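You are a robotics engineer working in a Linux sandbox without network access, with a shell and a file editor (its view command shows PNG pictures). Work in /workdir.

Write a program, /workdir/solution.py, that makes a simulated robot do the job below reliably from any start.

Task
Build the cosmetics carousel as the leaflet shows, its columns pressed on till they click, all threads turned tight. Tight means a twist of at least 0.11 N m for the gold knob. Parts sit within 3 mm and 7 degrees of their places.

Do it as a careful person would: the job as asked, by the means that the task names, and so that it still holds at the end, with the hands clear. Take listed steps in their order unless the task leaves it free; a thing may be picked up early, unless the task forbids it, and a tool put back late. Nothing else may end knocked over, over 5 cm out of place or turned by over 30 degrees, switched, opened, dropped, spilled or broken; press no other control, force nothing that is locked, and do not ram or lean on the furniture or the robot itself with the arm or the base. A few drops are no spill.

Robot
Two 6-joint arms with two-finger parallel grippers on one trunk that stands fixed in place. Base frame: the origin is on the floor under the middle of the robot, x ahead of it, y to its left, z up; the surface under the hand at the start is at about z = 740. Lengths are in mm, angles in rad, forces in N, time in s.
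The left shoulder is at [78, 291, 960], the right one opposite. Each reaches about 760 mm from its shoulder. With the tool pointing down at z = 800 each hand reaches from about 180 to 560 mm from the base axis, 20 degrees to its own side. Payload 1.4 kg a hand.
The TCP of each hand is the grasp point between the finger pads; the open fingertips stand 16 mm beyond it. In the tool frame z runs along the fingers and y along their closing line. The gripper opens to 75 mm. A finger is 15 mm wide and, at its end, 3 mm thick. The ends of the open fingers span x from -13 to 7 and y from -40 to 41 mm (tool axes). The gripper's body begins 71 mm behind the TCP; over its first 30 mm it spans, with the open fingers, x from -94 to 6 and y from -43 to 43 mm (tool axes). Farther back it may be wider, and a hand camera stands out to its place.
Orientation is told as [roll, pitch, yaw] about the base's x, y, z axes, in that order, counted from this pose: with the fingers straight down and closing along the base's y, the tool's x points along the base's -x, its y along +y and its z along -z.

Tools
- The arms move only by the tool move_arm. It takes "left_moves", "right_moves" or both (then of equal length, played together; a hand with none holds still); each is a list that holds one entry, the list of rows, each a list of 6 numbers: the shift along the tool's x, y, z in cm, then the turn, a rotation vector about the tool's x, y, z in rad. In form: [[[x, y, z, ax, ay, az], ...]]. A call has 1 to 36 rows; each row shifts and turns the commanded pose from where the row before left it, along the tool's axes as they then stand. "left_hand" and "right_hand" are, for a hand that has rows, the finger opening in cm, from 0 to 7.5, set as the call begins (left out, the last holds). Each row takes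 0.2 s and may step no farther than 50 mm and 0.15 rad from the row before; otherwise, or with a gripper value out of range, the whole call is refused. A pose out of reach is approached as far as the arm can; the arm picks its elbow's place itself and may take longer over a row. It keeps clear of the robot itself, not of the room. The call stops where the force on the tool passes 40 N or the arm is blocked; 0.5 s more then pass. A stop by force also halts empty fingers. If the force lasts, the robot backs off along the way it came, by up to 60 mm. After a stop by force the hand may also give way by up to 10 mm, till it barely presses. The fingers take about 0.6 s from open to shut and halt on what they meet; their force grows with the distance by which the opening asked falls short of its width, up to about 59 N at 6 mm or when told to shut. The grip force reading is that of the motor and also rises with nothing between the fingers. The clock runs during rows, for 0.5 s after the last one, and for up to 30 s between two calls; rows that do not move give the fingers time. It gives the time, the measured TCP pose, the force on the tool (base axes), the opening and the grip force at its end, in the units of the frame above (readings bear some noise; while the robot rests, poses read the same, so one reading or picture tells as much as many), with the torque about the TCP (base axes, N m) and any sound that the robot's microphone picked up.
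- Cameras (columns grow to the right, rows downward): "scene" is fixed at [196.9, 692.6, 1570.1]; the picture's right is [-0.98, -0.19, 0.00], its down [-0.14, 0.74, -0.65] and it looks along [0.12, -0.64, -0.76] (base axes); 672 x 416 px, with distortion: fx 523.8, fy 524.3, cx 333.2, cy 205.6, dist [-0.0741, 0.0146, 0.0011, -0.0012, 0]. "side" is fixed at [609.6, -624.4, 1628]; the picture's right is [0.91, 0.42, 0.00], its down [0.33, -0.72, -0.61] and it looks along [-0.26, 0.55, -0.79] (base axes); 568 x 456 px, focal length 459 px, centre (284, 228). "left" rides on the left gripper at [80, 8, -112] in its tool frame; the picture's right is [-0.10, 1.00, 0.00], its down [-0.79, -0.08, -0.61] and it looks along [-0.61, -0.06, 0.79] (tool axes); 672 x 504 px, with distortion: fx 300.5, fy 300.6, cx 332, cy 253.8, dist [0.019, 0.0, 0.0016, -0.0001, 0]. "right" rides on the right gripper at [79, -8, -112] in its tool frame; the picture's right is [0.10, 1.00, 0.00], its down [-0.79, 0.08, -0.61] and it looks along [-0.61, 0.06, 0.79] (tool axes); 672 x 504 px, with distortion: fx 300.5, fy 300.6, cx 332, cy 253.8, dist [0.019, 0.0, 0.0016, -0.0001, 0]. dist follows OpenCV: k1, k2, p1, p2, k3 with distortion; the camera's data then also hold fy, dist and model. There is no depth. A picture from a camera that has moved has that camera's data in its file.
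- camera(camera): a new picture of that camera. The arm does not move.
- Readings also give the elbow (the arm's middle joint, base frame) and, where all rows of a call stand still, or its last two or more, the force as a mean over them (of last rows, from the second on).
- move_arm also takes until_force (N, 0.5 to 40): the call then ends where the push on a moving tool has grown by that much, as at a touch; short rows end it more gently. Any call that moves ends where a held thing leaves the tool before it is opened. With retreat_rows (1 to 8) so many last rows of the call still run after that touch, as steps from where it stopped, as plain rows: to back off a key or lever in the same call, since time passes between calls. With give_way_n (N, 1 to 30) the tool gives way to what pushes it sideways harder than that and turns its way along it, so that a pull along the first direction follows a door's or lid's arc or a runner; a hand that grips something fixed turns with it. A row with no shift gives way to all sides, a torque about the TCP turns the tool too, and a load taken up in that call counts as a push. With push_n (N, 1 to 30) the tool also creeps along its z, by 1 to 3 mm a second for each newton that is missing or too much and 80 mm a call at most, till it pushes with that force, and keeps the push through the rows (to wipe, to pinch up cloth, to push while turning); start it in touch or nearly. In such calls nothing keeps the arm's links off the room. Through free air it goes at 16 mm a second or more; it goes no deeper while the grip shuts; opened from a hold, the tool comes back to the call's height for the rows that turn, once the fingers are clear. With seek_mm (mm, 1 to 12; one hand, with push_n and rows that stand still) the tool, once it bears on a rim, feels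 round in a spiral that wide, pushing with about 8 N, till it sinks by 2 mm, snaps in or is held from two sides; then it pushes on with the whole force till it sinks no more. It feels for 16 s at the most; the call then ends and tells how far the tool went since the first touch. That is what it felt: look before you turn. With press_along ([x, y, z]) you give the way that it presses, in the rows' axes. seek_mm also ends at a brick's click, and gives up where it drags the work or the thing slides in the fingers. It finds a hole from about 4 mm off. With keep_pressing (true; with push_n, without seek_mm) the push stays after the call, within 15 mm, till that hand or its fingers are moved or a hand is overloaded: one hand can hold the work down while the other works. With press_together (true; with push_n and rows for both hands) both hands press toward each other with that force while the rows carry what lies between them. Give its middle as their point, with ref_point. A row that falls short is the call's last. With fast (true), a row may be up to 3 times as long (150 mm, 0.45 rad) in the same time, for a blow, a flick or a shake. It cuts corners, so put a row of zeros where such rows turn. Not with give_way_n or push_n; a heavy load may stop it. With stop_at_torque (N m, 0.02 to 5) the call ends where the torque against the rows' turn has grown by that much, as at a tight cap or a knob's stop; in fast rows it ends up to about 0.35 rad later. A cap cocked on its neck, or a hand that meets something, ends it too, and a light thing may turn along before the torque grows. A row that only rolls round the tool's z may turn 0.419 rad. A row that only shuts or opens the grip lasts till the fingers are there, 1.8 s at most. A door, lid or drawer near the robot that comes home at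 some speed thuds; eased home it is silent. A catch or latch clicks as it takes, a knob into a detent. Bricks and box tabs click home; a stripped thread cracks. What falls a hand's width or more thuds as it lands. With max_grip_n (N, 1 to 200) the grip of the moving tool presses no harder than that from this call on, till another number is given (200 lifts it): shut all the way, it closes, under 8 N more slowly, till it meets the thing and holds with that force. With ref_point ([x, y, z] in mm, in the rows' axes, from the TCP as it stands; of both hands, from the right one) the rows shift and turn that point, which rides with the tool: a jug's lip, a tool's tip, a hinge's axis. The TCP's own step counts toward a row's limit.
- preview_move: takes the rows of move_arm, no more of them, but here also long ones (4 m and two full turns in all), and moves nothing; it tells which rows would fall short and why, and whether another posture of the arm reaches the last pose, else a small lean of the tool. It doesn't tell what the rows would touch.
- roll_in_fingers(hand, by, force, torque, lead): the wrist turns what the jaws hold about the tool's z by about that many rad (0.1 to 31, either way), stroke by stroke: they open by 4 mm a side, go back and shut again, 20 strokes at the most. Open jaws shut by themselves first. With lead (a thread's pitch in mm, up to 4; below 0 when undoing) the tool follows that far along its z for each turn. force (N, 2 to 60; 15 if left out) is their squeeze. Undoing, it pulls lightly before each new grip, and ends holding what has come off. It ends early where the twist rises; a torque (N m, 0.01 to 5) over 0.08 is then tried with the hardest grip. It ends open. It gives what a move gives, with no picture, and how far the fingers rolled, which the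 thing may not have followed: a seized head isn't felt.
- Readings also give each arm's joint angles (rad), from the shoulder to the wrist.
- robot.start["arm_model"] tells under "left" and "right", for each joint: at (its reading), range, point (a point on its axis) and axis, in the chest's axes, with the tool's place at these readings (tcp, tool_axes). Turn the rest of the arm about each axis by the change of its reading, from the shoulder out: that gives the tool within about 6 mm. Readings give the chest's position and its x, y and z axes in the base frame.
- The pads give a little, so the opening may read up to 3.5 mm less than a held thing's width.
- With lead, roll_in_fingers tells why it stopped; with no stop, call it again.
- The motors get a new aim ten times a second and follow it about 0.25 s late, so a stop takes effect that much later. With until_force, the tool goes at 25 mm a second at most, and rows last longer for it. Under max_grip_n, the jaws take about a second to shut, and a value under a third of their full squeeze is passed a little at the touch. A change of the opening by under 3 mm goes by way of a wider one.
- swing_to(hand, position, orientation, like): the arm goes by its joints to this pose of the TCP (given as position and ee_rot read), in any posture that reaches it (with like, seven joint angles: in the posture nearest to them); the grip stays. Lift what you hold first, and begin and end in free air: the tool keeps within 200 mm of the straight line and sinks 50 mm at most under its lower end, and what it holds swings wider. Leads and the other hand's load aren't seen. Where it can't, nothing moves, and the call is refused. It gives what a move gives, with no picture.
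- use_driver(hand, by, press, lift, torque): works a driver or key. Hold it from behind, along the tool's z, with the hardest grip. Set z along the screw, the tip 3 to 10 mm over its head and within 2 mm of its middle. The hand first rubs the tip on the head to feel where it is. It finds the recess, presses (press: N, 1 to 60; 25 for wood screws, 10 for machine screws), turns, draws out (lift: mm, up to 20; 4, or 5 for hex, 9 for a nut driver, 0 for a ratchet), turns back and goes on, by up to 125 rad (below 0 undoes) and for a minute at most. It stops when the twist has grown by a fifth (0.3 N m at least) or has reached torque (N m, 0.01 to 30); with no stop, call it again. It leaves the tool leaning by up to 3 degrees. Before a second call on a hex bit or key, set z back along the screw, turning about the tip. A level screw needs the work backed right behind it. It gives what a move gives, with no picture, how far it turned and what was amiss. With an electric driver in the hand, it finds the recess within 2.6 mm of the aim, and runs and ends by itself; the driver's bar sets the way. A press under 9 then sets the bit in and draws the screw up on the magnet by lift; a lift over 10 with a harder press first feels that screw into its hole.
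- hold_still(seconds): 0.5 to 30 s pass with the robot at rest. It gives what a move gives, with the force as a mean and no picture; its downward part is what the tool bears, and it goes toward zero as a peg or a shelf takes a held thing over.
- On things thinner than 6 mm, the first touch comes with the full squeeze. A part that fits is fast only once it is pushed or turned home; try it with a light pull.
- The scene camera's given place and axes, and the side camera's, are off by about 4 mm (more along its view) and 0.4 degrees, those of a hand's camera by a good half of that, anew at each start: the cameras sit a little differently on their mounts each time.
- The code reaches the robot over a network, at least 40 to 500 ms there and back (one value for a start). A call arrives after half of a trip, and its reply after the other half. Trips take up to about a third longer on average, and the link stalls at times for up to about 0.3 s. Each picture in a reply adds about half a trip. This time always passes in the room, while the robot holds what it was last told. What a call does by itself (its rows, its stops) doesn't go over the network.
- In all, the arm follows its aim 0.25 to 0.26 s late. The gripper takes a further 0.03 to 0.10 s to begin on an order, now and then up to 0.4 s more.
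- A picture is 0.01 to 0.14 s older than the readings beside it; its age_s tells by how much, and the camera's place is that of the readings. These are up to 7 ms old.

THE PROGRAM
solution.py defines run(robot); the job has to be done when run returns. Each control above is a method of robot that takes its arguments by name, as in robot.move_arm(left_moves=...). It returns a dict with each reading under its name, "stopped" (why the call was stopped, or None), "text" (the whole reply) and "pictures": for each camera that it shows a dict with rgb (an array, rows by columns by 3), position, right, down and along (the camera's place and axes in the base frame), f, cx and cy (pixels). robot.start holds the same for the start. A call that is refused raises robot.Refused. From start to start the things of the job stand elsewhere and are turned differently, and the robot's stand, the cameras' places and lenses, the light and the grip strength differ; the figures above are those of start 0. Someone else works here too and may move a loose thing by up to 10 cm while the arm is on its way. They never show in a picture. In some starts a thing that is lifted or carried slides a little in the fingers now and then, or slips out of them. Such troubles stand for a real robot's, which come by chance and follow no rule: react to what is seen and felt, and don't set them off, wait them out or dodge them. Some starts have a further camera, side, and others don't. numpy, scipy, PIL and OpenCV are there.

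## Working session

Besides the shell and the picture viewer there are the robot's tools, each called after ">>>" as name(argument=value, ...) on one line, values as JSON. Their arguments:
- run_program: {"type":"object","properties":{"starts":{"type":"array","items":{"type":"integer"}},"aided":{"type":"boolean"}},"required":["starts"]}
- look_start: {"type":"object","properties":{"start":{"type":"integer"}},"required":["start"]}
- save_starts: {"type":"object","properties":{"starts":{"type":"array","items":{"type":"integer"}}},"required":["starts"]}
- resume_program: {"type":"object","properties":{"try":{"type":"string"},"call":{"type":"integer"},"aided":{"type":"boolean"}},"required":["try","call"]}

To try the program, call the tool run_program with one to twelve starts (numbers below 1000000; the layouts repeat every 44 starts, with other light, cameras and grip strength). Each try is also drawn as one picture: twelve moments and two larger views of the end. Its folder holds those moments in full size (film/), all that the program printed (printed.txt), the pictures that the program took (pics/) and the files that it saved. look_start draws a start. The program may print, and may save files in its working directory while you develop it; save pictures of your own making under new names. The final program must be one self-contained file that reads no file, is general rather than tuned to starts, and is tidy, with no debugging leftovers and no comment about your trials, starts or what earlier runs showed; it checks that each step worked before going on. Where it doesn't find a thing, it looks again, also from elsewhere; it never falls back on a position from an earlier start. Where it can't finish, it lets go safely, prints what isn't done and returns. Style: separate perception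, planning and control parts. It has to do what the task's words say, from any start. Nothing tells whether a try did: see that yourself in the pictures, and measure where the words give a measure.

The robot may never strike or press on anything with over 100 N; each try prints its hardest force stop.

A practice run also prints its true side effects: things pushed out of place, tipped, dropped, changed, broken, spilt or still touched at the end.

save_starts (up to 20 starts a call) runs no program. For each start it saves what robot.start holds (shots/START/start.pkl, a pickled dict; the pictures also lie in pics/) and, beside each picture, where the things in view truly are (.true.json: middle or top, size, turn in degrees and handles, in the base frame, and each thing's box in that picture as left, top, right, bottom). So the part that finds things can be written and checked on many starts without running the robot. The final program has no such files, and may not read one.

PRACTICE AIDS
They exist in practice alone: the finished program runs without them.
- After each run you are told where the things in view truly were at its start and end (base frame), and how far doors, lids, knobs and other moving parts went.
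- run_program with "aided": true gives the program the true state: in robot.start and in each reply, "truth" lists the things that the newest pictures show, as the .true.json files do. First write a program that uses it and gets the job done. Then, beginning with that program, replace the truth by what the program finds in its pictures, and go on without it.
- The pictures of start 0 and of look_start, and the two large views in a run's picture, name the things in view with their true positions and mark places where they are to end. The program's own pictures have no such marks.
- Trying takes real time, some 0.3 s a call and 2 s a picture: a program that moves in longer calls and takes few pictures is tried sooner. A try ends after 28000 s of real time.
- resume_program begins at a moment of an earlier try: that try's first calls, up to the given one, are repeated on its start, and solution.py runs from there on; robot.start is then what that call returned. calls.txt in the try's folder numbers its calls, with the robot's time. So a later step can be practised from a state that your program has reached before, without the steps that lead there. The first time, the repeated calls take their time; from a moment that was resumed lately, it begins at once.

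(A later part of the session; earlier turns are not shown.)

```bash
cd /workdir; sed -n 1,380p dev/src/d_perception.py
```

```text
# ======================================================================================
# Perception
# ======================================================================================

# Colours as log(red / green) and log(blue / green) with their spreads, and the range of the
# brightness as a log ratio to the mat's.
COLOURS = {
    "green": (-0.19, -0.12, 0.08, 0.07, -1.5, 1.0),
    "pink": (0.44, 0.02, 0.2, 0.12, -1.2, 2.0),
    "bamboo": (0.2, -0.45, 0.14, 0.19, -1.0, 2.0),
    "gold": (0.14, -0.72, 0.22, 0.36, -1.5, 2.5),
    "white": (0.03, -0.065, 0.08, 0.05, 0.15, 2.5),
    "grey": (-0.01, 0.005, 0.07, 0.06, -0.35, 0.4),
    "black": (-0.01, -0.02, 0.08, 0.07, -3.0, -0.1),
}
WARM = ("pink", "bamboo", "pink bamboo", "gold")
FAINT = ("grey", "black", "gold")  # colours whose outlines are hard to place
FINGER_HULLS = (
    [(6, -1, 12.5), (6, 2, 11), (-7, -1, 12), (-7, 2, 11), (6.4, -1, -16), (6.4, 6.5, -16), (-30, 0, -16)],
    [(6.4, -1, -16), (6.4, 6.5, -16), (-30, 0, -16), (6.6, 22, -54), (7, 0, -66), (7, 24, -66), (-70, 0, -66)])
HAND_ROW = 362  # the gripper's body fills the hand camera's picture from this row down
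SLIDE = np.array([2, 0.5, 2, 0.015, 0.05, 0.015])  # how a thing tends to move between the fingers
LEVELS = MAT_TOP + np.array([0, 36, 18, 60, 120, 178])  # where a fallen part may lie: on the mat, racks or trays
CELL = 3.0
FLOOR = np.stack(np.meshgrid(np.arange(120, 840, CELL), np.arange(-690, 570, CELL), 0.0, indexing="ij"), -1)[:, :, 0]


def camera_pose(picture):
    pose = shift(picture["position"])
    axes = np.transpose([picture["right"], picture["down"], picture["along"]])
    pose[:3, :3] = Rotation.from_matrix(axes).as_matrix()
    return pose


def sample(image, pixels, interpolation=cv2.INTER_LINEAR):
    """The image's values at an array of pixels; zero outside it."""
    flat = pixels.reshape(-1, pixels.shape[-2], 2).astype(np.float32)
    return cv2.remap(image, flat, None, interpolation).reshape(pixels.shape[:-1] + image.shape[2:])


class View:
    """A hand camera's picture, the posture in which it was taken, and the balls round the other arm."""

    def __init__(self, picture, arm, linkage, other_arm):
        self.side, self.q, self.slack = arm.side, arm.q, arm.slack
        self.focal = np.array([picture["f"], picture.get("fy", picture["f"])])
        self.centre = np.array([picture["cx"], picture["cy"]])
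        self.distortion = picture.get("dist", np.zeros(5))
        self.rgb = cv2.GaussianBlur(picture["rgb"].astype(np.float32), (0, 0), 0.7)
        self.locate(linkage)
        mask = np.ones(self.rgb.shape[:2], np.float32)
        mask[HAND_ROW:] = 0
        tool = linkage.tool(self.q, self.slack)
        for side, hull in itertools.product((1, -1), FINGER_HULLS):
            self.cover(mask, placed(tool, (np.array(hull) + [0, arm.gap / 2, 0]) * [1, side, 1]))
        self.beside_fingers = cv2.erode(mask, np.ones((9, 9)), borderValue=0)
        self.balls = other_arm[0], other_arm[1] + 2
        self.beside_robot = self.blot(self.beside_fingers.copy(), *self.balls)
        self.balance_colours()

    def locate(self, linkage):
        self.pose = linkage.camera(self.q, self.slack)
        self.eye = origin(self.pose)

    def balance_colours(self):
        """Takes the grey gripper as the measure of the colour cast, the mat as that of the light."""
        grey = self.rgb[HAND_ROW + 30:HAND_ROW + 110, 230:440].mean(axis=(0, 1))
        red, green, blue = cv2.split(cv2.log(cv2.GaussianBlur(self.rgb, (0, 0), 0.7) * (grey.mean() / grey) + 3))
        self.tints = np.dstack([red - green, blue - green, (red + green + blue) / 3])
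        mat = (red - green < -0.12) & (blue - green < -0.05)
        self.tints[..., 2] -= np.median(self.tints[mat, 2]) if mat.sum() > 2000 else np.log(60)

    def colour(self, names, pixels):
        """How much each of the pixels looks like any of the named colours, from 0 to 1."""
        redness, blueness, brightness = np.moveaxis(sample(self.tints, pixels), -1, 0)
        misses = [((redness - red) / red_spread) ** 2 + ((blueness - blue) / blue_spread) ** 2
                  + ((brightness - np.clip(brightness, dark, light)) / 0.15) ** 2
                  for red, blue, red_spread, blue_spread, dark, light in map(COLOURS.get, names.split())]
        return 1 / (1 + (np.min(misses, axis=0) / 1.6) ** 3)

    def project(self, points):
        local = (points - self.eye) @ self.pose[:3, :3]
        depth = np.maximum(local[..., 2], 1.0)
        x, y = np.clip(local[..., 0] / depth, -4, 4), np.clip(local[..., 1] / depth, -4, 4)
        k1, k2, p1, p2 = self.distortion[:4]
        r = x * x + y * y
        swell = 1 + k1 * r + k2 * r * r
        return np.stack([x * swell + 2 * p1 * x * y + p2 * (r + 2 * x * x),
                         y * swell + 2 * p2 * x * y + p1 * (r + 2 * y * y)], axis=-1) * self.focal + self.centre

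    def cover(self, mask, points):
        cv2.fillConvexPoly(mask, cv2.convexHull(np.round(self.project(points)).astype(np.int32)), 0)

    def blot(self, mask, centres, radii):
        depths = (centres - self.eye) @ self.pose[:3, 2]
        for pixel, radius, depth in zip(self.project(centres), radii, depths):
            if depth > 2 * radius:
                cv2.circle(mask, np.round(pixel).astype(int), int(self.focal[0] * radius / depth), 0, -1)
        return mask

    def shows(self, points, bodies):
        """Which points lie in the picture with neither the robot nor any of the bodies before them."""
        shown = sample(self.beside_fingers, self.project(points)) > 0.99
        shown &= ~behind(*self.balls, self.eye[None], points)[0]
        middle = points.mean(axis=0)
        ray, spread = self.eye - middle, norm(points - middle).max()
        for shape, pose in bodies:
            away = placed(pose, [shape.centre])[0] - middle
            aside = norm(away - np.clip(away @ ray / (ray @ ray), 0, 1) * ray)
            if shown.any() and aside < shape.size + spread:
                local = placed(inverse(pose), np.r_[[self.eye], points[shown]])
                shown[shown] = ~shape.hides(local[0], local[1:])
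        return shown

    def tinted(self, shape, pose, bodies):
        """Whether the picture has a body's colour where it should show that body."""
        points = placed(pose, shape.inside)
        shown = self.shows(points, bodies)
        return self.colour(shape.colour, self.project(points)) @ shown >= 0.2 * shown.sum()

    def visible_edges(self, shape, pose, bodies):
        """The edge samples that this view shows, and their share of all that face it."""
        edges = shape.edges
        eye = placed(inverse(pose), [self.eye])[0]
        toward = unit(eye - edges[:, :3])
        first, second = np.sum(toward * edges[:, 6:9], axis=1), np.sum(toward * edges[:, 9:12], axis=1)
        crease = (np.minimum(first, second) > 0) & (np.sum(edges[:, 6:9] * edges[:, 9:12], axis=1) < 0.5)
        end_on = np.abs(np.sum(toward * edges[:, 3:6], axis=1)) > 0.97
        sliver = (np.maximum(first, second) < 0.12) & (np.minimum(first, second) < -0.7)
        edges = edges[((first * second < 0) | crease) & ~end_on & ~sliver]
        edges = edges[~shape.hides(eye, edges[:, :3])]
        shown = edges[self.shows(placed(pose, edges[:, :3]), bodies)] if len(edges) else edges
        return shown, shown[:, 12].sum() / (edges[:, 12].sum() + 1e-9)

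    def edge_profiles(self, edges, pose, offsets, colour):
        """How strong an edge the picture shows at each offset across each sample, and by how many
        pixels a twist of the body moves the sample across itself."""
        points, rotation = placed(pose, edges[:, :3]), pose[:3, :3]
        pixels = self.project(points)
        slopes = (self.project(points + 0.01 * np.eye(3)[:, None]) - pixels) / 0.01
        along = unit(np.einsum("ni,inp->np", edges[:, 3:6] @ rotation.T, slopes))
        across = along[:, ::-1] * [1, -1]
        gain = np.einsum("np,inp->ni", across, slopes)
        outward = np.where(np.sum(gain * (edges[:, 9:12] @ rotation.T), axis=1) < 0, -1, 1)[:, None]
        across, gain = across * outward, gain * outward
        stations = np.r_[offsets[0] - 0.5, offsets, offsets[-1] + 0.5]
        line = pixels[:, None] + stations[:, None] * across[:, None]
        values = sum(sample(self.rgb, line + step * along[:, None], cv2.INTER_CUBIC) for step in (-1, 0, 1))
        values = np.maximum(values / 3, 0)
        red, green, blue = np.moveaxis(values[:, 2:] - values[:, :-2], -1, 0)
        light = (red + green + blue) / 3
        strength = np.sqrt(light ** 2 + 1.5 * (red - green) ** 2 + 0.7 * (blue - green) ** 2)
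        strength *= np.where(edges[:, 13:] * light > 0, 0.2, 1)
        strength /= cv2.blur(values.mean(axis=2), (21, 1))[:, 1:-1] + 20
        if colour == "gold":
            yellow = np.log((values[..., 0] + values[..., 1]) / 2 + 12) - np.log(values[..., 2] + 12)
            strength = np.where(edges[:, 13:], strength, 0.5 * np.abs(yellow[:, 2:] - yellow[:, :-2]) + 0.1 * strength)
        return strength * sample(self.beside_fingers, line[:, 1:-1]), np.c_[gain, np.cross(points - origin(pose), gain)]


class Fit:
    """Fits a shape's edges to one or more views, from a guess of its pose and that guess's covariance.

    Afterwards, pose is the best pose, support the share of the visible edges that were found there,
    and shown the share of the edges that are visible. The pictures alone say that rows times the
    twist from the guess equals values, with noise of size one.
    """

    def __init__(self, shape, guess, covariance, views, bodies):
        self.shape, self.guess, self.views, self.bodies = shape, guess, views, bodies
        self.covariance = covariance + np.diag(np.repeat([1e-4, 1e-8], 3))
        self.twist, self.pose, self.support, self.spread = np.zeros(6), guess, 0.0, 0.0
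        if self.choose_edges():
            self.search()
            if self.choose_edges():
                for reach in (3.0, 2.0, 1.5):
                    self.refine(reach)

    def choose_edges(self):
        seen = [(view, *view.visible_edges(self.shape, self.pose, self.bodies)) for view in self.views]
        seen = [sight for sight in seen if len(sight[1]) >= 10]
        self.seen = [(view, edges) for view, edges, _ in seen]
        self.shown = max((share for _, _, share in seen), default=0.0)
        self.weights = np.concatenate([edges[:, 12] for _, edges in self.seen] or [[]])
        return bool(self.seen)

    def profiles(self, reach):
        offsets = np.arange(-reach, reach + 0.1, 0.5)
        strengths, gains = zip(*(view.edge_profiles(edges, self.pose, offsets, self.shape.colour)
                                 for view, edges in self.seen))
        return offsets, np.vstack(strengths), np.vstack(gains)

    def search(self):
        """Tries random twists, ever nearer to the best so far, against blurred edge profiles."""
        root = np.linalg.cholesky(self.covariance)
        spread = self.spread = np.percentile(norm(self.profiles(0.5)[2] @ root), 85)
        if spread < 0.9:
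            return
        offsets, strength, gain = self.profiles(min(45, np.ceil(3 * spread + 2)))
        strength = np.tanh(strength / 0.07).astype(np.float32)
        strength[:, [0, -1]] = 0
        random, best, scale = np.random.default_rng(0), np.zeros((1, 6)), 1.1
        while scale * spread > 0.5:
            blurred = cv2.GaussianBlur(strength, (0, 1), max(0.5, 0.5 * scale * spread))
            tries = np.r_[best, best[random.integers(len(best), size=500)] + scale * random.normal(size=(500, 6))]
            columns = np.clip(np.rint(2 * (tries @ (gain @ root).T - offsets[0])), 0, len(offsets) - 1).astype(int)
            score = blurred[np.arange(len(gain)), columns] @ self.weights / self.weights.sum()
            best, scale = tries[np.argsort(0.002 * norm(tries) ** 2 - score)[:12]], 0.6 * scale
        self.twist = root @ best[0]
        self.pose = twisted(self.guess, self.twist)

    def refine(self, reach):
        """Moves the pose to the edges that lie within reach pixels, giving outliers little say."""
        offsets, strength, gain = self.profiles(reach + 0.5)
        inner = strength[:, 1:-1]
        peaks = inner * (inner >= strength[:, :-2]) * (inner > strength[:, 2:])
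        best = np.argmax(peaks * np.exp(-0.85 * (offsets[1:-1] / reach) ** 2), axis=1)
        before, peak, after = (strength[np.arange(len(best)), best + i] for i in range(3))
        found = np.clip((peak - 0.012) / 0.03, 0, 1) * (peaks.max(axis=1) > 0)
        between = np.clip(0.25 * (before - after) / np.minimum(before - 2 * peak + after, -1e-9), -0.5, 0.5)
        target = offsets[best + 1] + between + gain @ self.twist
        noise = np.hypot(0.22, 0.1 * norm(gain[:, :3]))
        prior = np.linalg.inv(self.covariance)
        for _ in range(5):
            miss = target - gain @ self.twist
            say = np.sqrt(self.weights * found / (1 + (3 * miss / reach) ** 2)) / noise
            rows, values = gain * say[:, None], target * say
            self.twist = np.linalg.solve(rows.T @ rows + prior, rows.T @ values)
        basis, self.rows = np.linalg.qr(rows)
        self.values = basis.T @ values
        self.pose = twisted(self.guess, self.twist)
        self.support = np.average(np.sqrt(found) / (1 + (miss / (2.6 * noise)) ** 4), weights=self.weights)


def colour_share(views, colour, points, masks):
    """How much each point has the colour in the views that show it; 0 if none does."""
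    total, count = 0.0, 0.3
    for view, mask in zip(views, masks):
        pixels = view.project(points)
        shown = sample(mask, pixels)
        total, count = total + shown * view.colour(colour, pixels), count + shown
    return total / count


def find_mat(views):
    """The mat as a body, or None."""
    green = colour_share(views, "green", FLOOR + MAT_TOP * UP, [view.beside_robot for view in views])
    mask = cv2.morphologyEx((green > 0.45).astype(np.uint8), cv2.MORPH_OPEN, np.ones((4, 4)))
    if mask.sum() < 1000:
        return None
    patches = cv2.connectedComponents(cv2.dilate(mask, np.ones((9, 9))))[1] * mask
    points = FLOOR[patches == np.bincount(patches[patches > 0]).argmax()]
    yaw = wrapped(np.radians(cv2.minAreaRect(points[:, :2].astype(np.float32))[2]), QUARTER)
    points = placed(turn(Z, -yaw), points)
    low, high = points.min(axis=0), points.max(axis=0)
    return Shape().box(*(high - low)[:2] / 2 + 1, 0, MAT_TOP).done(), turn(Z, yaw) @ shift((low + high) / 2)


def blobs(kind, views, masks, mat, level, near):
    """The places at a level over and round the mat that look most like a blob of the kind's size and colour."""
    height, inner, outer = kind.blob
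    share = colour_share(views, kind.shape.colour, FLOOR + (level + height) * UP, masks)
    off_mat = mat[0].distance(placed(inverse(mat[1]), FLOOR + TABLE_TOP * UP))
    steps = np.arange(-int(outer / CELL) - 3, int(outer / CELL) + 4) * CELL
    radius = np.hypot(*np.meshgrid(steps, steps))
    disc, ring = radius <= inner, (radius >= outer) & (radius < outer + 3 * CELL)
    score = cv2.filter2D(share, -1, disc / disc.sum() - 0.7 * ring / ring.sum())
    score *= np.interp(off_mat, [10, 60, 150, 200], [1, 0.35, 0.3, 0])
    if near is not None:
        score *= np.interp(norm((FLOOR - near)[..., :2]), [80, 200], [2, 0.7])
    least = max(0.07, 0.45 * score.max())
    for _ in range(4):
        cell = np.unravel_index(score.argmax(), score.shape)
        if score[cell] < least:
            return
        yield FLOOR[cell] + level * UP
        score[norm(FLOOR - FLOOR[cell]) < max(25, 0.6 * inner)] = 0


def hub_turned(kind, pose, views, bodies):
    """The pose of a round part, turned so that its square hub lies on the strongest edges."""
    hub = Shape(kind.shape.colour).join(kind.shape, np.eye(4))
    hub.edges = hub.edges[norm(hub.edges[:, :2]) < 18]

    def strength(turned):
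        total, weight = 0.0, 1e-9
        for view in views:
            edges = view.visible_edges(hub, turned, bodies)[0]
            if len(edges):
                profiles = view.edge_profiles(edges, turned, np.array([-0.5, 0, 0.5]), hub.colour)[0]
                total += np.tanh(profiles.max(axis=1) / 0.07) @ edges[:, 12]
                weight += edges[:, 12].sum()
        return total / weight

    return max(pose @ turn(Z, np.radians(np.arange(-45, 45, 45 if kind is PLATE else 3))), key=strength)


def stem_turned(pose, views):
    """The knob's pose, turned about its head toward the dark hole in its stem if the views show one."""
    head = KNOB.hold[0] * UP
    poses = shift(placed(pose, [head])[0]) @ resting(range(0, 360, 4), range(90, 181, 4)) @ shift(-head)
    points = placed(poses, np.r_[[0.5 * UP], 5.4 * turn(Z, np.arange(8) * np.pi / 4)[:, :3, 0]])
    darkness, count = 0.0, 1.0
    for view in views:
        facing = np.sum(unit(origin(poses) - view.eye) * poses[:, :3, 2], axis=1) > 0.5
        brightness = sample(view.tints[..., 2], view.project(points))
        darkness += facing * np.clip(brightness[:, 1:].min(axis=1) - brightness[:, 0], -0.3, 0.6)
        count += facing
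    darkness /= count
    return poses[darkness.argmax()] if darkness.max() > 0.2 else pose


def nearness(bodies, points):
    """How near the points come to any of the bodies."""
    return min(shape.distance(placed(inverse(pose), points)).min() for shape, pose in bodies)


def detect(kind, views, bodies, mat, near=None):
    """Searches the views for a part of this kind that is none of the known bodies; gives its Fit. A part
    that has gone astray near a place may lie on other parts. Several views must agree on a divider, which
    much else resembles, and on any part while the search has only just begun."""
    shape, levels = kind.shape, [MAT_TOP] if near is None else LEVELS
    wary = kind in DIVIDERS or len(views) == 2
    masks = [view.beside_robot.copy() for view in views]
    alike = WARM if shape.colour in WARM else (shape.colour,)
    for (view, mask), (other, pose) in itertools.product(zip(views, masks), bodies):
        for hull in other.hulls(-2) if other.colour in alike else ():
            view.cover(mask, placed(pose, hull))
    best, best_score = None, 0.0
    for spot in (spot for level in levels for spot in blobs(kind, views, masks, mat, level, near)):
        probe = spot + kind.blob[0] * UP + kind.blob[1] * turn(Z, np.arange(6))[:, :3, 0]
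        showing = [view for view in views if view.shows(probe, bodies).mean() > 0.6]
        showing = sorted(showing, key=lambda view: norm(view.eye - probe[0]))[:5]
        if not showing or spot[2] > MAT_TOP and (len(showing) < 2 or nearness(bodies, [spot]) > shape.size):
            continue
        shown_masks = [masks[views.index(view)] for view in showing]
        steps = np.linspace(-1, 1, 9) * min(24, 0.6 * shape.size)
        places = spot + np.transpose(grid(steps, steps, [TABLE_TOP - MAT_TOP, 0] if shape.size < 50 else [0]))
        guesses = shift(places) @ grounded(shape, kind.rests)[:, None]
        inside = shape.inside[np.random.default_rng(0).permutation(len(shape.inside))[:40]]
        share = colour_share(showing, shape.colour, placed(guesses, inside), shown_masks).mean(axis=-1)
        share -= 0.0005 * norm(places[:, :2] - spot[:2])
        likeliest = np.argsort(-share.max(axis=1))[:8 if shape.size > 50 else 14]
        for rest in {0, *likeliest}:
            if share[rest].max() < max(0.25, 0.75 * share.max()):
                continue
            guess = guesses[rest, share[rest].argmax()]
            tip = min(0.13, 4.5 / shape.size)
            spread = lever(placed(guess, [shape.centre])[0], origin(guess)) * [4, 4, 4, tip, tip, 0.13]
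            fit = Fit(shape, guess, spread @ spread.T, showing, bodies)
            fit = Fit(shape, fit.pose, spread @ spread.T / 4, showing, bodies)
            points = placed(fit.pose, shape.inside)
            coloured = colour_share(showing, shape.colour, points, shown_masks).mean()
            gap, bottom = nearness(bodies, points), lowest(shape, fit.pose)
            borne = len(views) == 1 or bottom > TABLE_TOP - 8 and (bottom < MAT_TOP + 20 or gap < 10)
            score = fit.support + 0.5 * coloured
            agreed = not wary or len(fit.seen) >= (2 if fit.support > 0.66 else 3)
            plain = agreed and fit.support > 0.5 and fit.shown > 0.6 and coloured > 0.3
            if plain and borne and gap > (-5.5 if kind in DIVIDERS else -3) and score > best_score:
                best, best_score = fit, score
        if best and best.support > 0.65:
            break
    return best


@dataclass(eq=False)
class Thing:
    """A part in the room. Its pose is in the base frame, or in the tool's axes while it is held."""
    kind: Kind
    state: slice  # its place in the scene's covariance
    pose: np.ndarray = None
    holder: str = None
    base: "Thing" = None  # what it sits on
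    seat: np.ndarray = None  # where it belongs on that
    seen: bool = False  # whether the newest picture showed it
    misses: int = 0  # how many pictures in a row should have shown it and did not

    @property
    def shape(self):
        return self.kind.shape
```

```bash
cd /workdir; sed -n 380,725p dev/src/d_perception.py
```

```text
        return self.kind.shape

    @property
    def lost(self):
        return self.pose is None or self.misses >= 2

    @property
    def confirmed(self):
        """Whether the newest picture showed the thing, or at least what it sits on."""
        return self.seen or bool(self.base) and self.base.seen and not self.lost

    @property
    def seated(self):
        place = self.base.pose @ self.seat
        miss = twist_between(place, turned_like(self.pose, place, self.kind.period if self.base.kind.period else 0))
        return norm(miss[:3]) < 3 and norm(miss[3:]) < np.radians(7)


class Belief:
    """The arms' errors and all things' poses, with one Kalman filter over all of it."""

    def __init__(self, arms, pictures):
        self.arms, self.things = arms, []
        self.linkages, self.states, self.postures = {}, {}, {}
        count = len(ERROR_MEAN)
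        for i, (side, arm) in enumerate(arms.items()):
            mount = inverse(arm.nominal.tool(arm.q)) @ camera_pose(pictures[side])
            self.linkages[side] = Linkage(side, mount, ERROR_MEAN)
            self.states[side], self.postures[side] = slice(i * count, (i + 1) * count), arm.q
        self.covariance = np.diag(np.tile(ERROR_SPREAD, 2) ** 2)

    def add(self, kind, base=None, seat=None):
        size = len(self.covariance)
        self.covariance = np.pad(self.covariance, (0, 6))
        self.things.append(Thing(kind, slice(size, size + 6), base=base, seat=seat))
        return self.things[-1]

    def drift(self, side, q):
        """What was learnt of an arm's drift fades as the arm moves to another posture."""
        moved = np.maximum(np.abs(q - self.postures[side]) - 0.001, 0)
        if moved.any():
            keep = np.exp(-moved / 0.15 - norm(moved) / 0.8)
            drift = np.arange(len(self.covariance))[self.states[side]][DRIFT]
            self.covariance[drift] *= keep[:, None]
            self.covariance[:, drift] *= keep
            self.covariance[drift, drift] += (1 - keep ** 2) * ERROR_SPREAD[DRIFT] ** 2
            change = np.zeros(len(ERROR_MEAN))
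            change[DRIFT] = (keep - 1) * self.linkages[side].errors[DRIFT]
            self.linkages[side], self.postures[side] = self.linkages[side].corrected(change), q

    def tool(self, side):
        """Where the tool truly is."""
        arm = self.arms[side]
        self.drift(side, arm.q)
        return self.linkages[side].tool(arm.q, arm.slack)

    def pose(self, thing):
        return self.tool(thing.holder) @ thing.pose if thing.holder else thing.pose

    def held(self, side):
        return next((thing for thing in self.things if thing.holder == side), None)

    def stack(self, thing):
        """The thing and all that sits on it."""
        return [thing] + [upper for rider in self.things if rider.base is thing for upper in self.stack(rider)]

    def bodies(self, but=()):
        known = [thing for thing in self.things if thing.pose is not None and thing not in but]
        return [(thing.shape, self.pose(thing)) for thing in known] + [(PLATFORM, np.eye(4))]

    def put(self, thing, pose, spread):
        """Forgets a thing's past and takes a new pose for it and its stack. That pose is as uncertain
        as spread says, and as the thing that it sits on."""
        thing.pose, thing.misses = pose, 0
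        follow = lever(origin(thing.base.pose), origin(pose)) if thing.base else np.zeros((6, 6))
        source = (thing.base or thing).state
        self.covariance[thing.state] = follow @ self.covariance[source]
        self.covariance[:, thing.state] = self.covariance[:, source] @ follow.T
        self.loosen([thing], spread)
        for rider in self.things:
            if rider.base is thing:
                self.put(rider, pose @ rider.seat, [0.6, 0.5, 0.3, 0.03, 0.01, 0.01])

    def loosen(self, things, spread):
        """Allows that the things have moved as one body, by a twist of this spread about the first
        one's origin, or about the fingertips that hold it."""
        centre = PAD if things[0].holder else origin(things[0].pose)
        motion = np.zeros((len(self.covariance), 6))
        for thing in things:
            motion[thing.state] = lever(centre, origin(thing.pose)) * spread
        self.covariance += motion @ motion.T

    def spin(self, things, angle):
        """Takes in that the things have turned about the first one's axis."""
        centre = origin(things[0].pose)
        for thing in things:
            thing.pose = spun(thing.pose, centre, angle)
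        self.loosen(things, [1, 1, 0.1, 0.003, 0.003, 0.03])

    def fall(self, thing):
        """Takes in that a thing has fallen. It is likeliest to be on whatever lay beneath it."""
        bodies = self.bodies(but=[thing])
        while lowest(thing.shape, thing.pose) > MAT_TOP and nearness(bodies, placed(thing.pose, thing.shape.inside)) > 0:
            thing.pose = rise(-1) @ thing.pose
        self.loosen([thing], [3, 3, 5, 0.06, 0.06, 0.1])
        thing.misses = 2

    def surprise(self, rows, values):
        return values @ np.linalg.solve(rows @ self.covariance @ rows.T + np.eye(len(rows)), values)

    def learn(self, rows, values):
        """Takes in that rows times the belief's error equals values, with noise of size one."""
        cross = self.covariance @ rows.T
        gain = cross @ np.linalg.inv(rows @ cross + np.eye(len(rows)))
        change = gain @ values
        self.covariance -= gain @ cross.T
        self.covariance = (self.covariance + self.covariance.T) / 2
        for side, state in self.states.items():
            self.linkages[side] = self.linkages[side].corrected(change[state])
        for thing in self.things:
            if thing.pose is not None:
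                thing.pose = twisted(thing.pose, change[thing.state])

    def level(self, thing):
        """Takes in that a thing stands flat on the mat or the table, if the pictures agree. They tell the
        shiny knob's lean only roughly."""
        rows = np.zeros((3, len(self.covariance)))
        rows[:, thing.state][:, 2:5] = np.diag([1 / 0.2, 1 / 0.002, 1 / 0.002])
        tip = np.cross(thing.pose[:3, 2], UP)[:2] / 0.002
        options = [np.r_[(top - thing.pose[2, 3]) / 0.2, tip] for top in (MAT_TOP, TABLE_TOP)]
        values = min(options, key=norm) if thing.shape.size < 56 else options[0]
        if lean_of(thing.pose) < 0.25 and (thing.kind is KNOB and thing.pose[2, 3] < MAT_TOP + 8
                                           or self.surprise(rows, values) < 16):
            self.learn(rows, values)

    def slopes(self, side, q, slack):
        """Map the belief's error to the twists of an arm's camera and of its tool."""
        self.drift(side, q)
        linkage = self.linkages[side]
        variants = [linkage] + [linkage.corrected(step) for step in 1e-5 * np.eye(len(ERROR_MEAN))]
        tools = np.array([variant.tool(q, slack) for variant in variants])
        cameras = tools @ twisted(linkage.mount, [variant.errors[MOUNT] for variant in variants])
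        slopes = np.zeros((2, 6, len(self.covariance)))
        slopes[:, :, self.states[side]] = [twist_between(p[0], p[1:]).T / 1e-5 for p in (cameras, tools)]
        return slopes


class Scene(Belief):
    """Keeps the belief up to date from the hand cameras' pictures."""

    def __init__(self, arms, pictures):
        super().__init__(arms, pictures)
        self.mat = self.camera_slopes = None
        self.tool_slopes = {}

    def view(self, side, picture):
        other = self.arms[OTHER[side]]
        balls = robot_balls(self.linkages[other.side], other.q, other.gap)
        return View(picture, self.arms[side], self.linkages[side], balls)

    def focus(self, view):
        """Prepares to measure in a view."""
        self.camera_slopes, self.tool_slopes[view.side] = self.slopes(view.side, view.q, view.slack)
        for side, arm in self.arms.items():
            if side != view.side and self.held(side):
                self.tool_slopes[side] = self.slopes(side, arm.q, arm.slack)[1]
        view.locate(self.linkages[view.side])

    def apparent(self, view, thing):
        """Maps the belief's error to the twist by which the thing seems off in this view."""
        at = origin(self.pose(thing))
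        rows = -lever(view.eye, at) @ self.camera_slopes
        rows[:, thing.state] = np.eye(6)
        if thing.holder:
            tool = self.tool(thing.holder)
            rows += lever(origin(tool), at) @ self.tool_slopes[thing.holder]
            rows[:, thing.state] = axes_of(tool)
        return rows

    def track(self, view, thing, guess=None, tolerance=1):
        """Measures a thing near where it is believed or guessed to be. Gives the Fit, and learns
        from it if it is good and agrees with the belief."""
        apparent, believed = self.apparent(view, thing), self.pose(thing)
        doubt = np.diag(np.repeat([0.4, 0.004], 3) ** 2)
        if guess is None:
            guess, doubt = believed, doubt + 2 * apparent @ self.covariance @ apparent.T
        bodies = self.bodies(but=[thing])
        fit = Fit(thing.shape, guess, doubt, [view], bodies)
        tolerance *= 2 if thing.shape.colour in FAINT else 1
        thing.seen = False
        least_support, least_shown = (0.5, 0.2) if fit.spread < 5 else (0.62, 0.3)
        if fit.support > least_support and fit.shown > least_shown and view.tinted(thing.shape, fit.pose, bodies):
            rows, values = fit.rows @ apparent, fit.values + fit.rows @ twist_between(believed, guess)
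            thing.seen = self.surprise(rows / tolerance, values / tolerance) < 30
            if thing.seen:
                self.learn(rows / tolerance, values / tolerance)
                view.locate(self.linkages[view.side])
        return fit

    def follow_spin(self, view):
        """Finds out whether the carousel has spun on its foot, which its round edges don't tell."""
        tray = next(thing for thing in self.things if thing.kind is LARGE_TRAY)
        if not tray.base:
            return False
        carousel, shape = self.stack(tray), Shape(tray.shape.colour)
        for part in carousel:
            shape.join(part.shape, inverse(tray.pose) @ part.pose)
        tangent = unit(np.cross(UP, shape.edges[:, :3]))
        shape.edges = shape.edges[(np.abs(np.sum(tangent * shape.edges[:, 3:6], axis=1)) < 0.99)
                                  & (np.sum(shape.edges[:, 6:9] * shape.edges[:, 9:12], axis=1) < 0.5)]
        doubt, bodies = np.diag([1, 1, 1, 0.005, 0.005, 0.06]) ** 2, self.bodies(but=carousel)
        unspun = Fit(shape, tray.pose, doubt, [view], bodies)
        if unspun.shown < 0.3 or unspun.support > 0.55:
            return False
        fits = [Fit(shape, pose, doubt, [view], bodies) for pose in tray.pose @ turn(Z, np.radians(range(-40, 41, 10)))]
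        best = max(fits, key=lambda fit: fit.support * min(1, fit.shown / unspun.shown)
                   - 0.15 * abs(yaw_of(inverse(tray.pose) @ fit.pose)))
        if best.support < max(0.55, unspun.support + 0.15):
            return False
        self.spin(carousel, yaw_of(inverse(tray.pose) @ best.pose))
        return True

    def follow_slide(self, view, thing):
        """Looks for a held thing in the poses into which it could have slid between the fingers."""
        tool, bodies = self.tool(thing.holder), self.bodies(but=[thing])
        sink, swing = grid([0, 6, 12], 0.15 * np.arange(-5, 6))
        slides = shift(PAD - np.outer(sink, unit(tool[2, :3] * [1, 0, 1]))) @ turn(Y, swing) @ shift(-PAD)
        spread = axes_of(tool) @ lever(PAD, origin(thing.pose)) * [3, 1, 3, 0.02, 0.08, 0.02]
        fits = [Fit(thing.shape, pose, spread @ spread.T, [view], bodies) for pose in tool @ slides @ thing.pose]
        fits = [fit for fit in fits if fit.support > 0.65 and fit.shown > 0.3 and view.tinted(thing.shape, fit.pose, bodies)]
        if fits:
            self.put(thing, inverse(tool) @ max(fits, key=lambda fit: fit.support).pose, SLIDE)
            self.track(view, thing)

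    def observe(self, view):
        """Measures all that a new view shows, allowing more leeway where a thing is not found at once."""
        self.focus(view)
        things = [thing for thing in self.things if thing.pose is not None]
        distance = {thing: norm(origin(self.pose(thing)) - view.eye) for thing in things}
        things.sort(key=lambda thing: distance[thing] / thing.shape.size)
        for thing in things:
            self.loosen([thing], np.repeat([0.06, 0.06 / thing.shape.size], 3))
        shown = {thing: self.track(view, thing).shown for thing in things}
        if self.follow_spin(view):
            shown = {thing: self.track(view, thing).shown for thing in things}
        for thing in things:
            plain = shown[thing] > (0.2 if thing.holder else 0.5) and distance[thing] < 250 + 3 * thing.shape.size
            for leeway in (0.6, 2, 5):
                if plain and not thing.seen:
                    before = self.covariance.copy()
                    tipping = leeway if thing.holder or thing.base else 0.6
                    self.loosen(self.stack(thing), [leeway, leeway, tipping, 0.02 * tipping, 0.03 * tipping, 0.03 * leeway])
                    self.track(view, thing)
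                    if not thing.seen:
                        self.covariance = before
            if plain and thing.holder and not thing.seen:
                self.follow_slide(view, thing)
            thing.misses = 0 if thing.seen else thing.misses + plain

    def find_fingers(self, side, picture):
        """Learns how the camera sits on the hand from where the picture shows the fingers."""
        view = self.view(side, picture)
        view.beside_fingers[:HAND_ROW] = 1
        self.focus(view)
        tool = self.tool(side)
        apparent = self.tool_slopes[side] - lever(view.eye, origin(tool)) @ self.camera_slopes
        fit = Fit(fingers_shape(self.arms[side].gap), tool, 2 * apparent @ self.covariance @ apparent.T, [view], [])
        if fit.support > 0.6 and self.surprise(fit.rows @ apparent, fit.values) < 30:
            self.learn(fit.rows @ apparent, fit.values)

    def calibrate(self, views):
        """Finds the arms' larger errors from the large parts, each found anew in every view. What is
        kept serves only as a starting point: the belief is left as uncertain as before."""
        prior = self.covariance.copy()
        marks = [thing for thing in self.things if thing.kind in (FOOT, LARGE_TRAY, MEDIUM_TRAY, PLATE)]
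        for view in views:
            view.locate(self.linkages[view.side])
        sightings = []
        for thing in marks:
            fits = [detect(thing.kind, [view], self.bodies(), self.mat) for view in views]
            fits = [fit for fit in fits if fit and fit.support > 0.66 and lean_of(fit.pose) < 0.25]
            for fit in fits:
                if np.mean([norm(origin(other.pose - fit.pose)) < 80 for other in fits]) > 0.5:
                    sightings.append((fit.support, thing, fit.views[0], inverse(fit.views[0].pose) @ fit.pose))
        for tolerance in (8, 2):
            unplaced = list(marks)
            for _, thing, view, relative in sorted(sightings, key=lambda sighting: -sighting[0]):
                self.focus(view)
                pose = view.pose @ relative
                if thing in unplaced:
                    unplaced.remove(thing)
                    flat = shift([*pose[:2, 3], MAT_TOP]) @ turn(Z, yaw_of(pose))
                    self.put(thing, flat, [50, 50, 0.3 * tolerance, 0.01, 0.01, 0.3])
                period = thing.kind.period / (2 if thing.kind is PLATE else 1)
                self.track(view, thing, turned_like(pose, thing.pose, period), tolerance)
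            self.covariance = prior.copy()
        for thing in marks:
            thing.pose, thing.seen = None, False

    def measure(self, things, views, tolerance):
        """Measures things in earlier views, which also tells where those were taken from."""
        for view in views:
            self.focus(view)
            for thing in things:
                self.track(view, thing, tolerance=tolerance)

    def search(self, things, views, near=None):
        """Looks for things, each with its stack, all over the views; measures and gives those that it finds."""
        found = []
        self.measure([thing for thing in self.things if not thing.lost and not thing.holder], views, 2)
        for thing in things:
            bodies = self.bodies(but=self.stack(thing) + [other for other in self.things if other.lost])
            fit = detect(self.stack_kind(thing), views, bodies, self.mat, near)
            if fit:
                pose = stem_turned(fit.pose, fit.views) if thing.kind is KNOB else fit.pose
                if thing.kind in (PLATE, SMALL_TRAY):
                    pose = hub_turned(thing.kind, pose, fit.views, bodies)
                self.put(thing, pose, np.repeat([2, min(0.1, 2 / thing.shape.size)], 3))
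                found.append(thing)
        self.measure(found, views, 1.5)
        for thing in found:
            self.level(thing)
        return found

    def stack_shape(self, thing):
        shape = Shape(thing.shape.colour).join(thing.shape, np.eye(4))
        for rider in self.things:
            if rider.base is thing:
                shape.join(self.stack_shape(rider), rider.seat)
        return shape.done()

    def stack_kind(self, thing):
        """How a thing looks with its stack. The large tray hides the foot."""
        if len(self.stack(thing)) == 1:
            return thing.kind
        kind = replace(thing.kind, shape=self.stack_shape(thing))
        for rider in self.things:
            if rider.base is thing and rider.kind is LARGE_TRAY:
                kind.shape.colour, kind.rests = rider.shape.colour, resting(AROUND)
                kind.blob = np.add(rider.kind.blob, [rider.seat[2, 3], 0, 0])
        return kind
```

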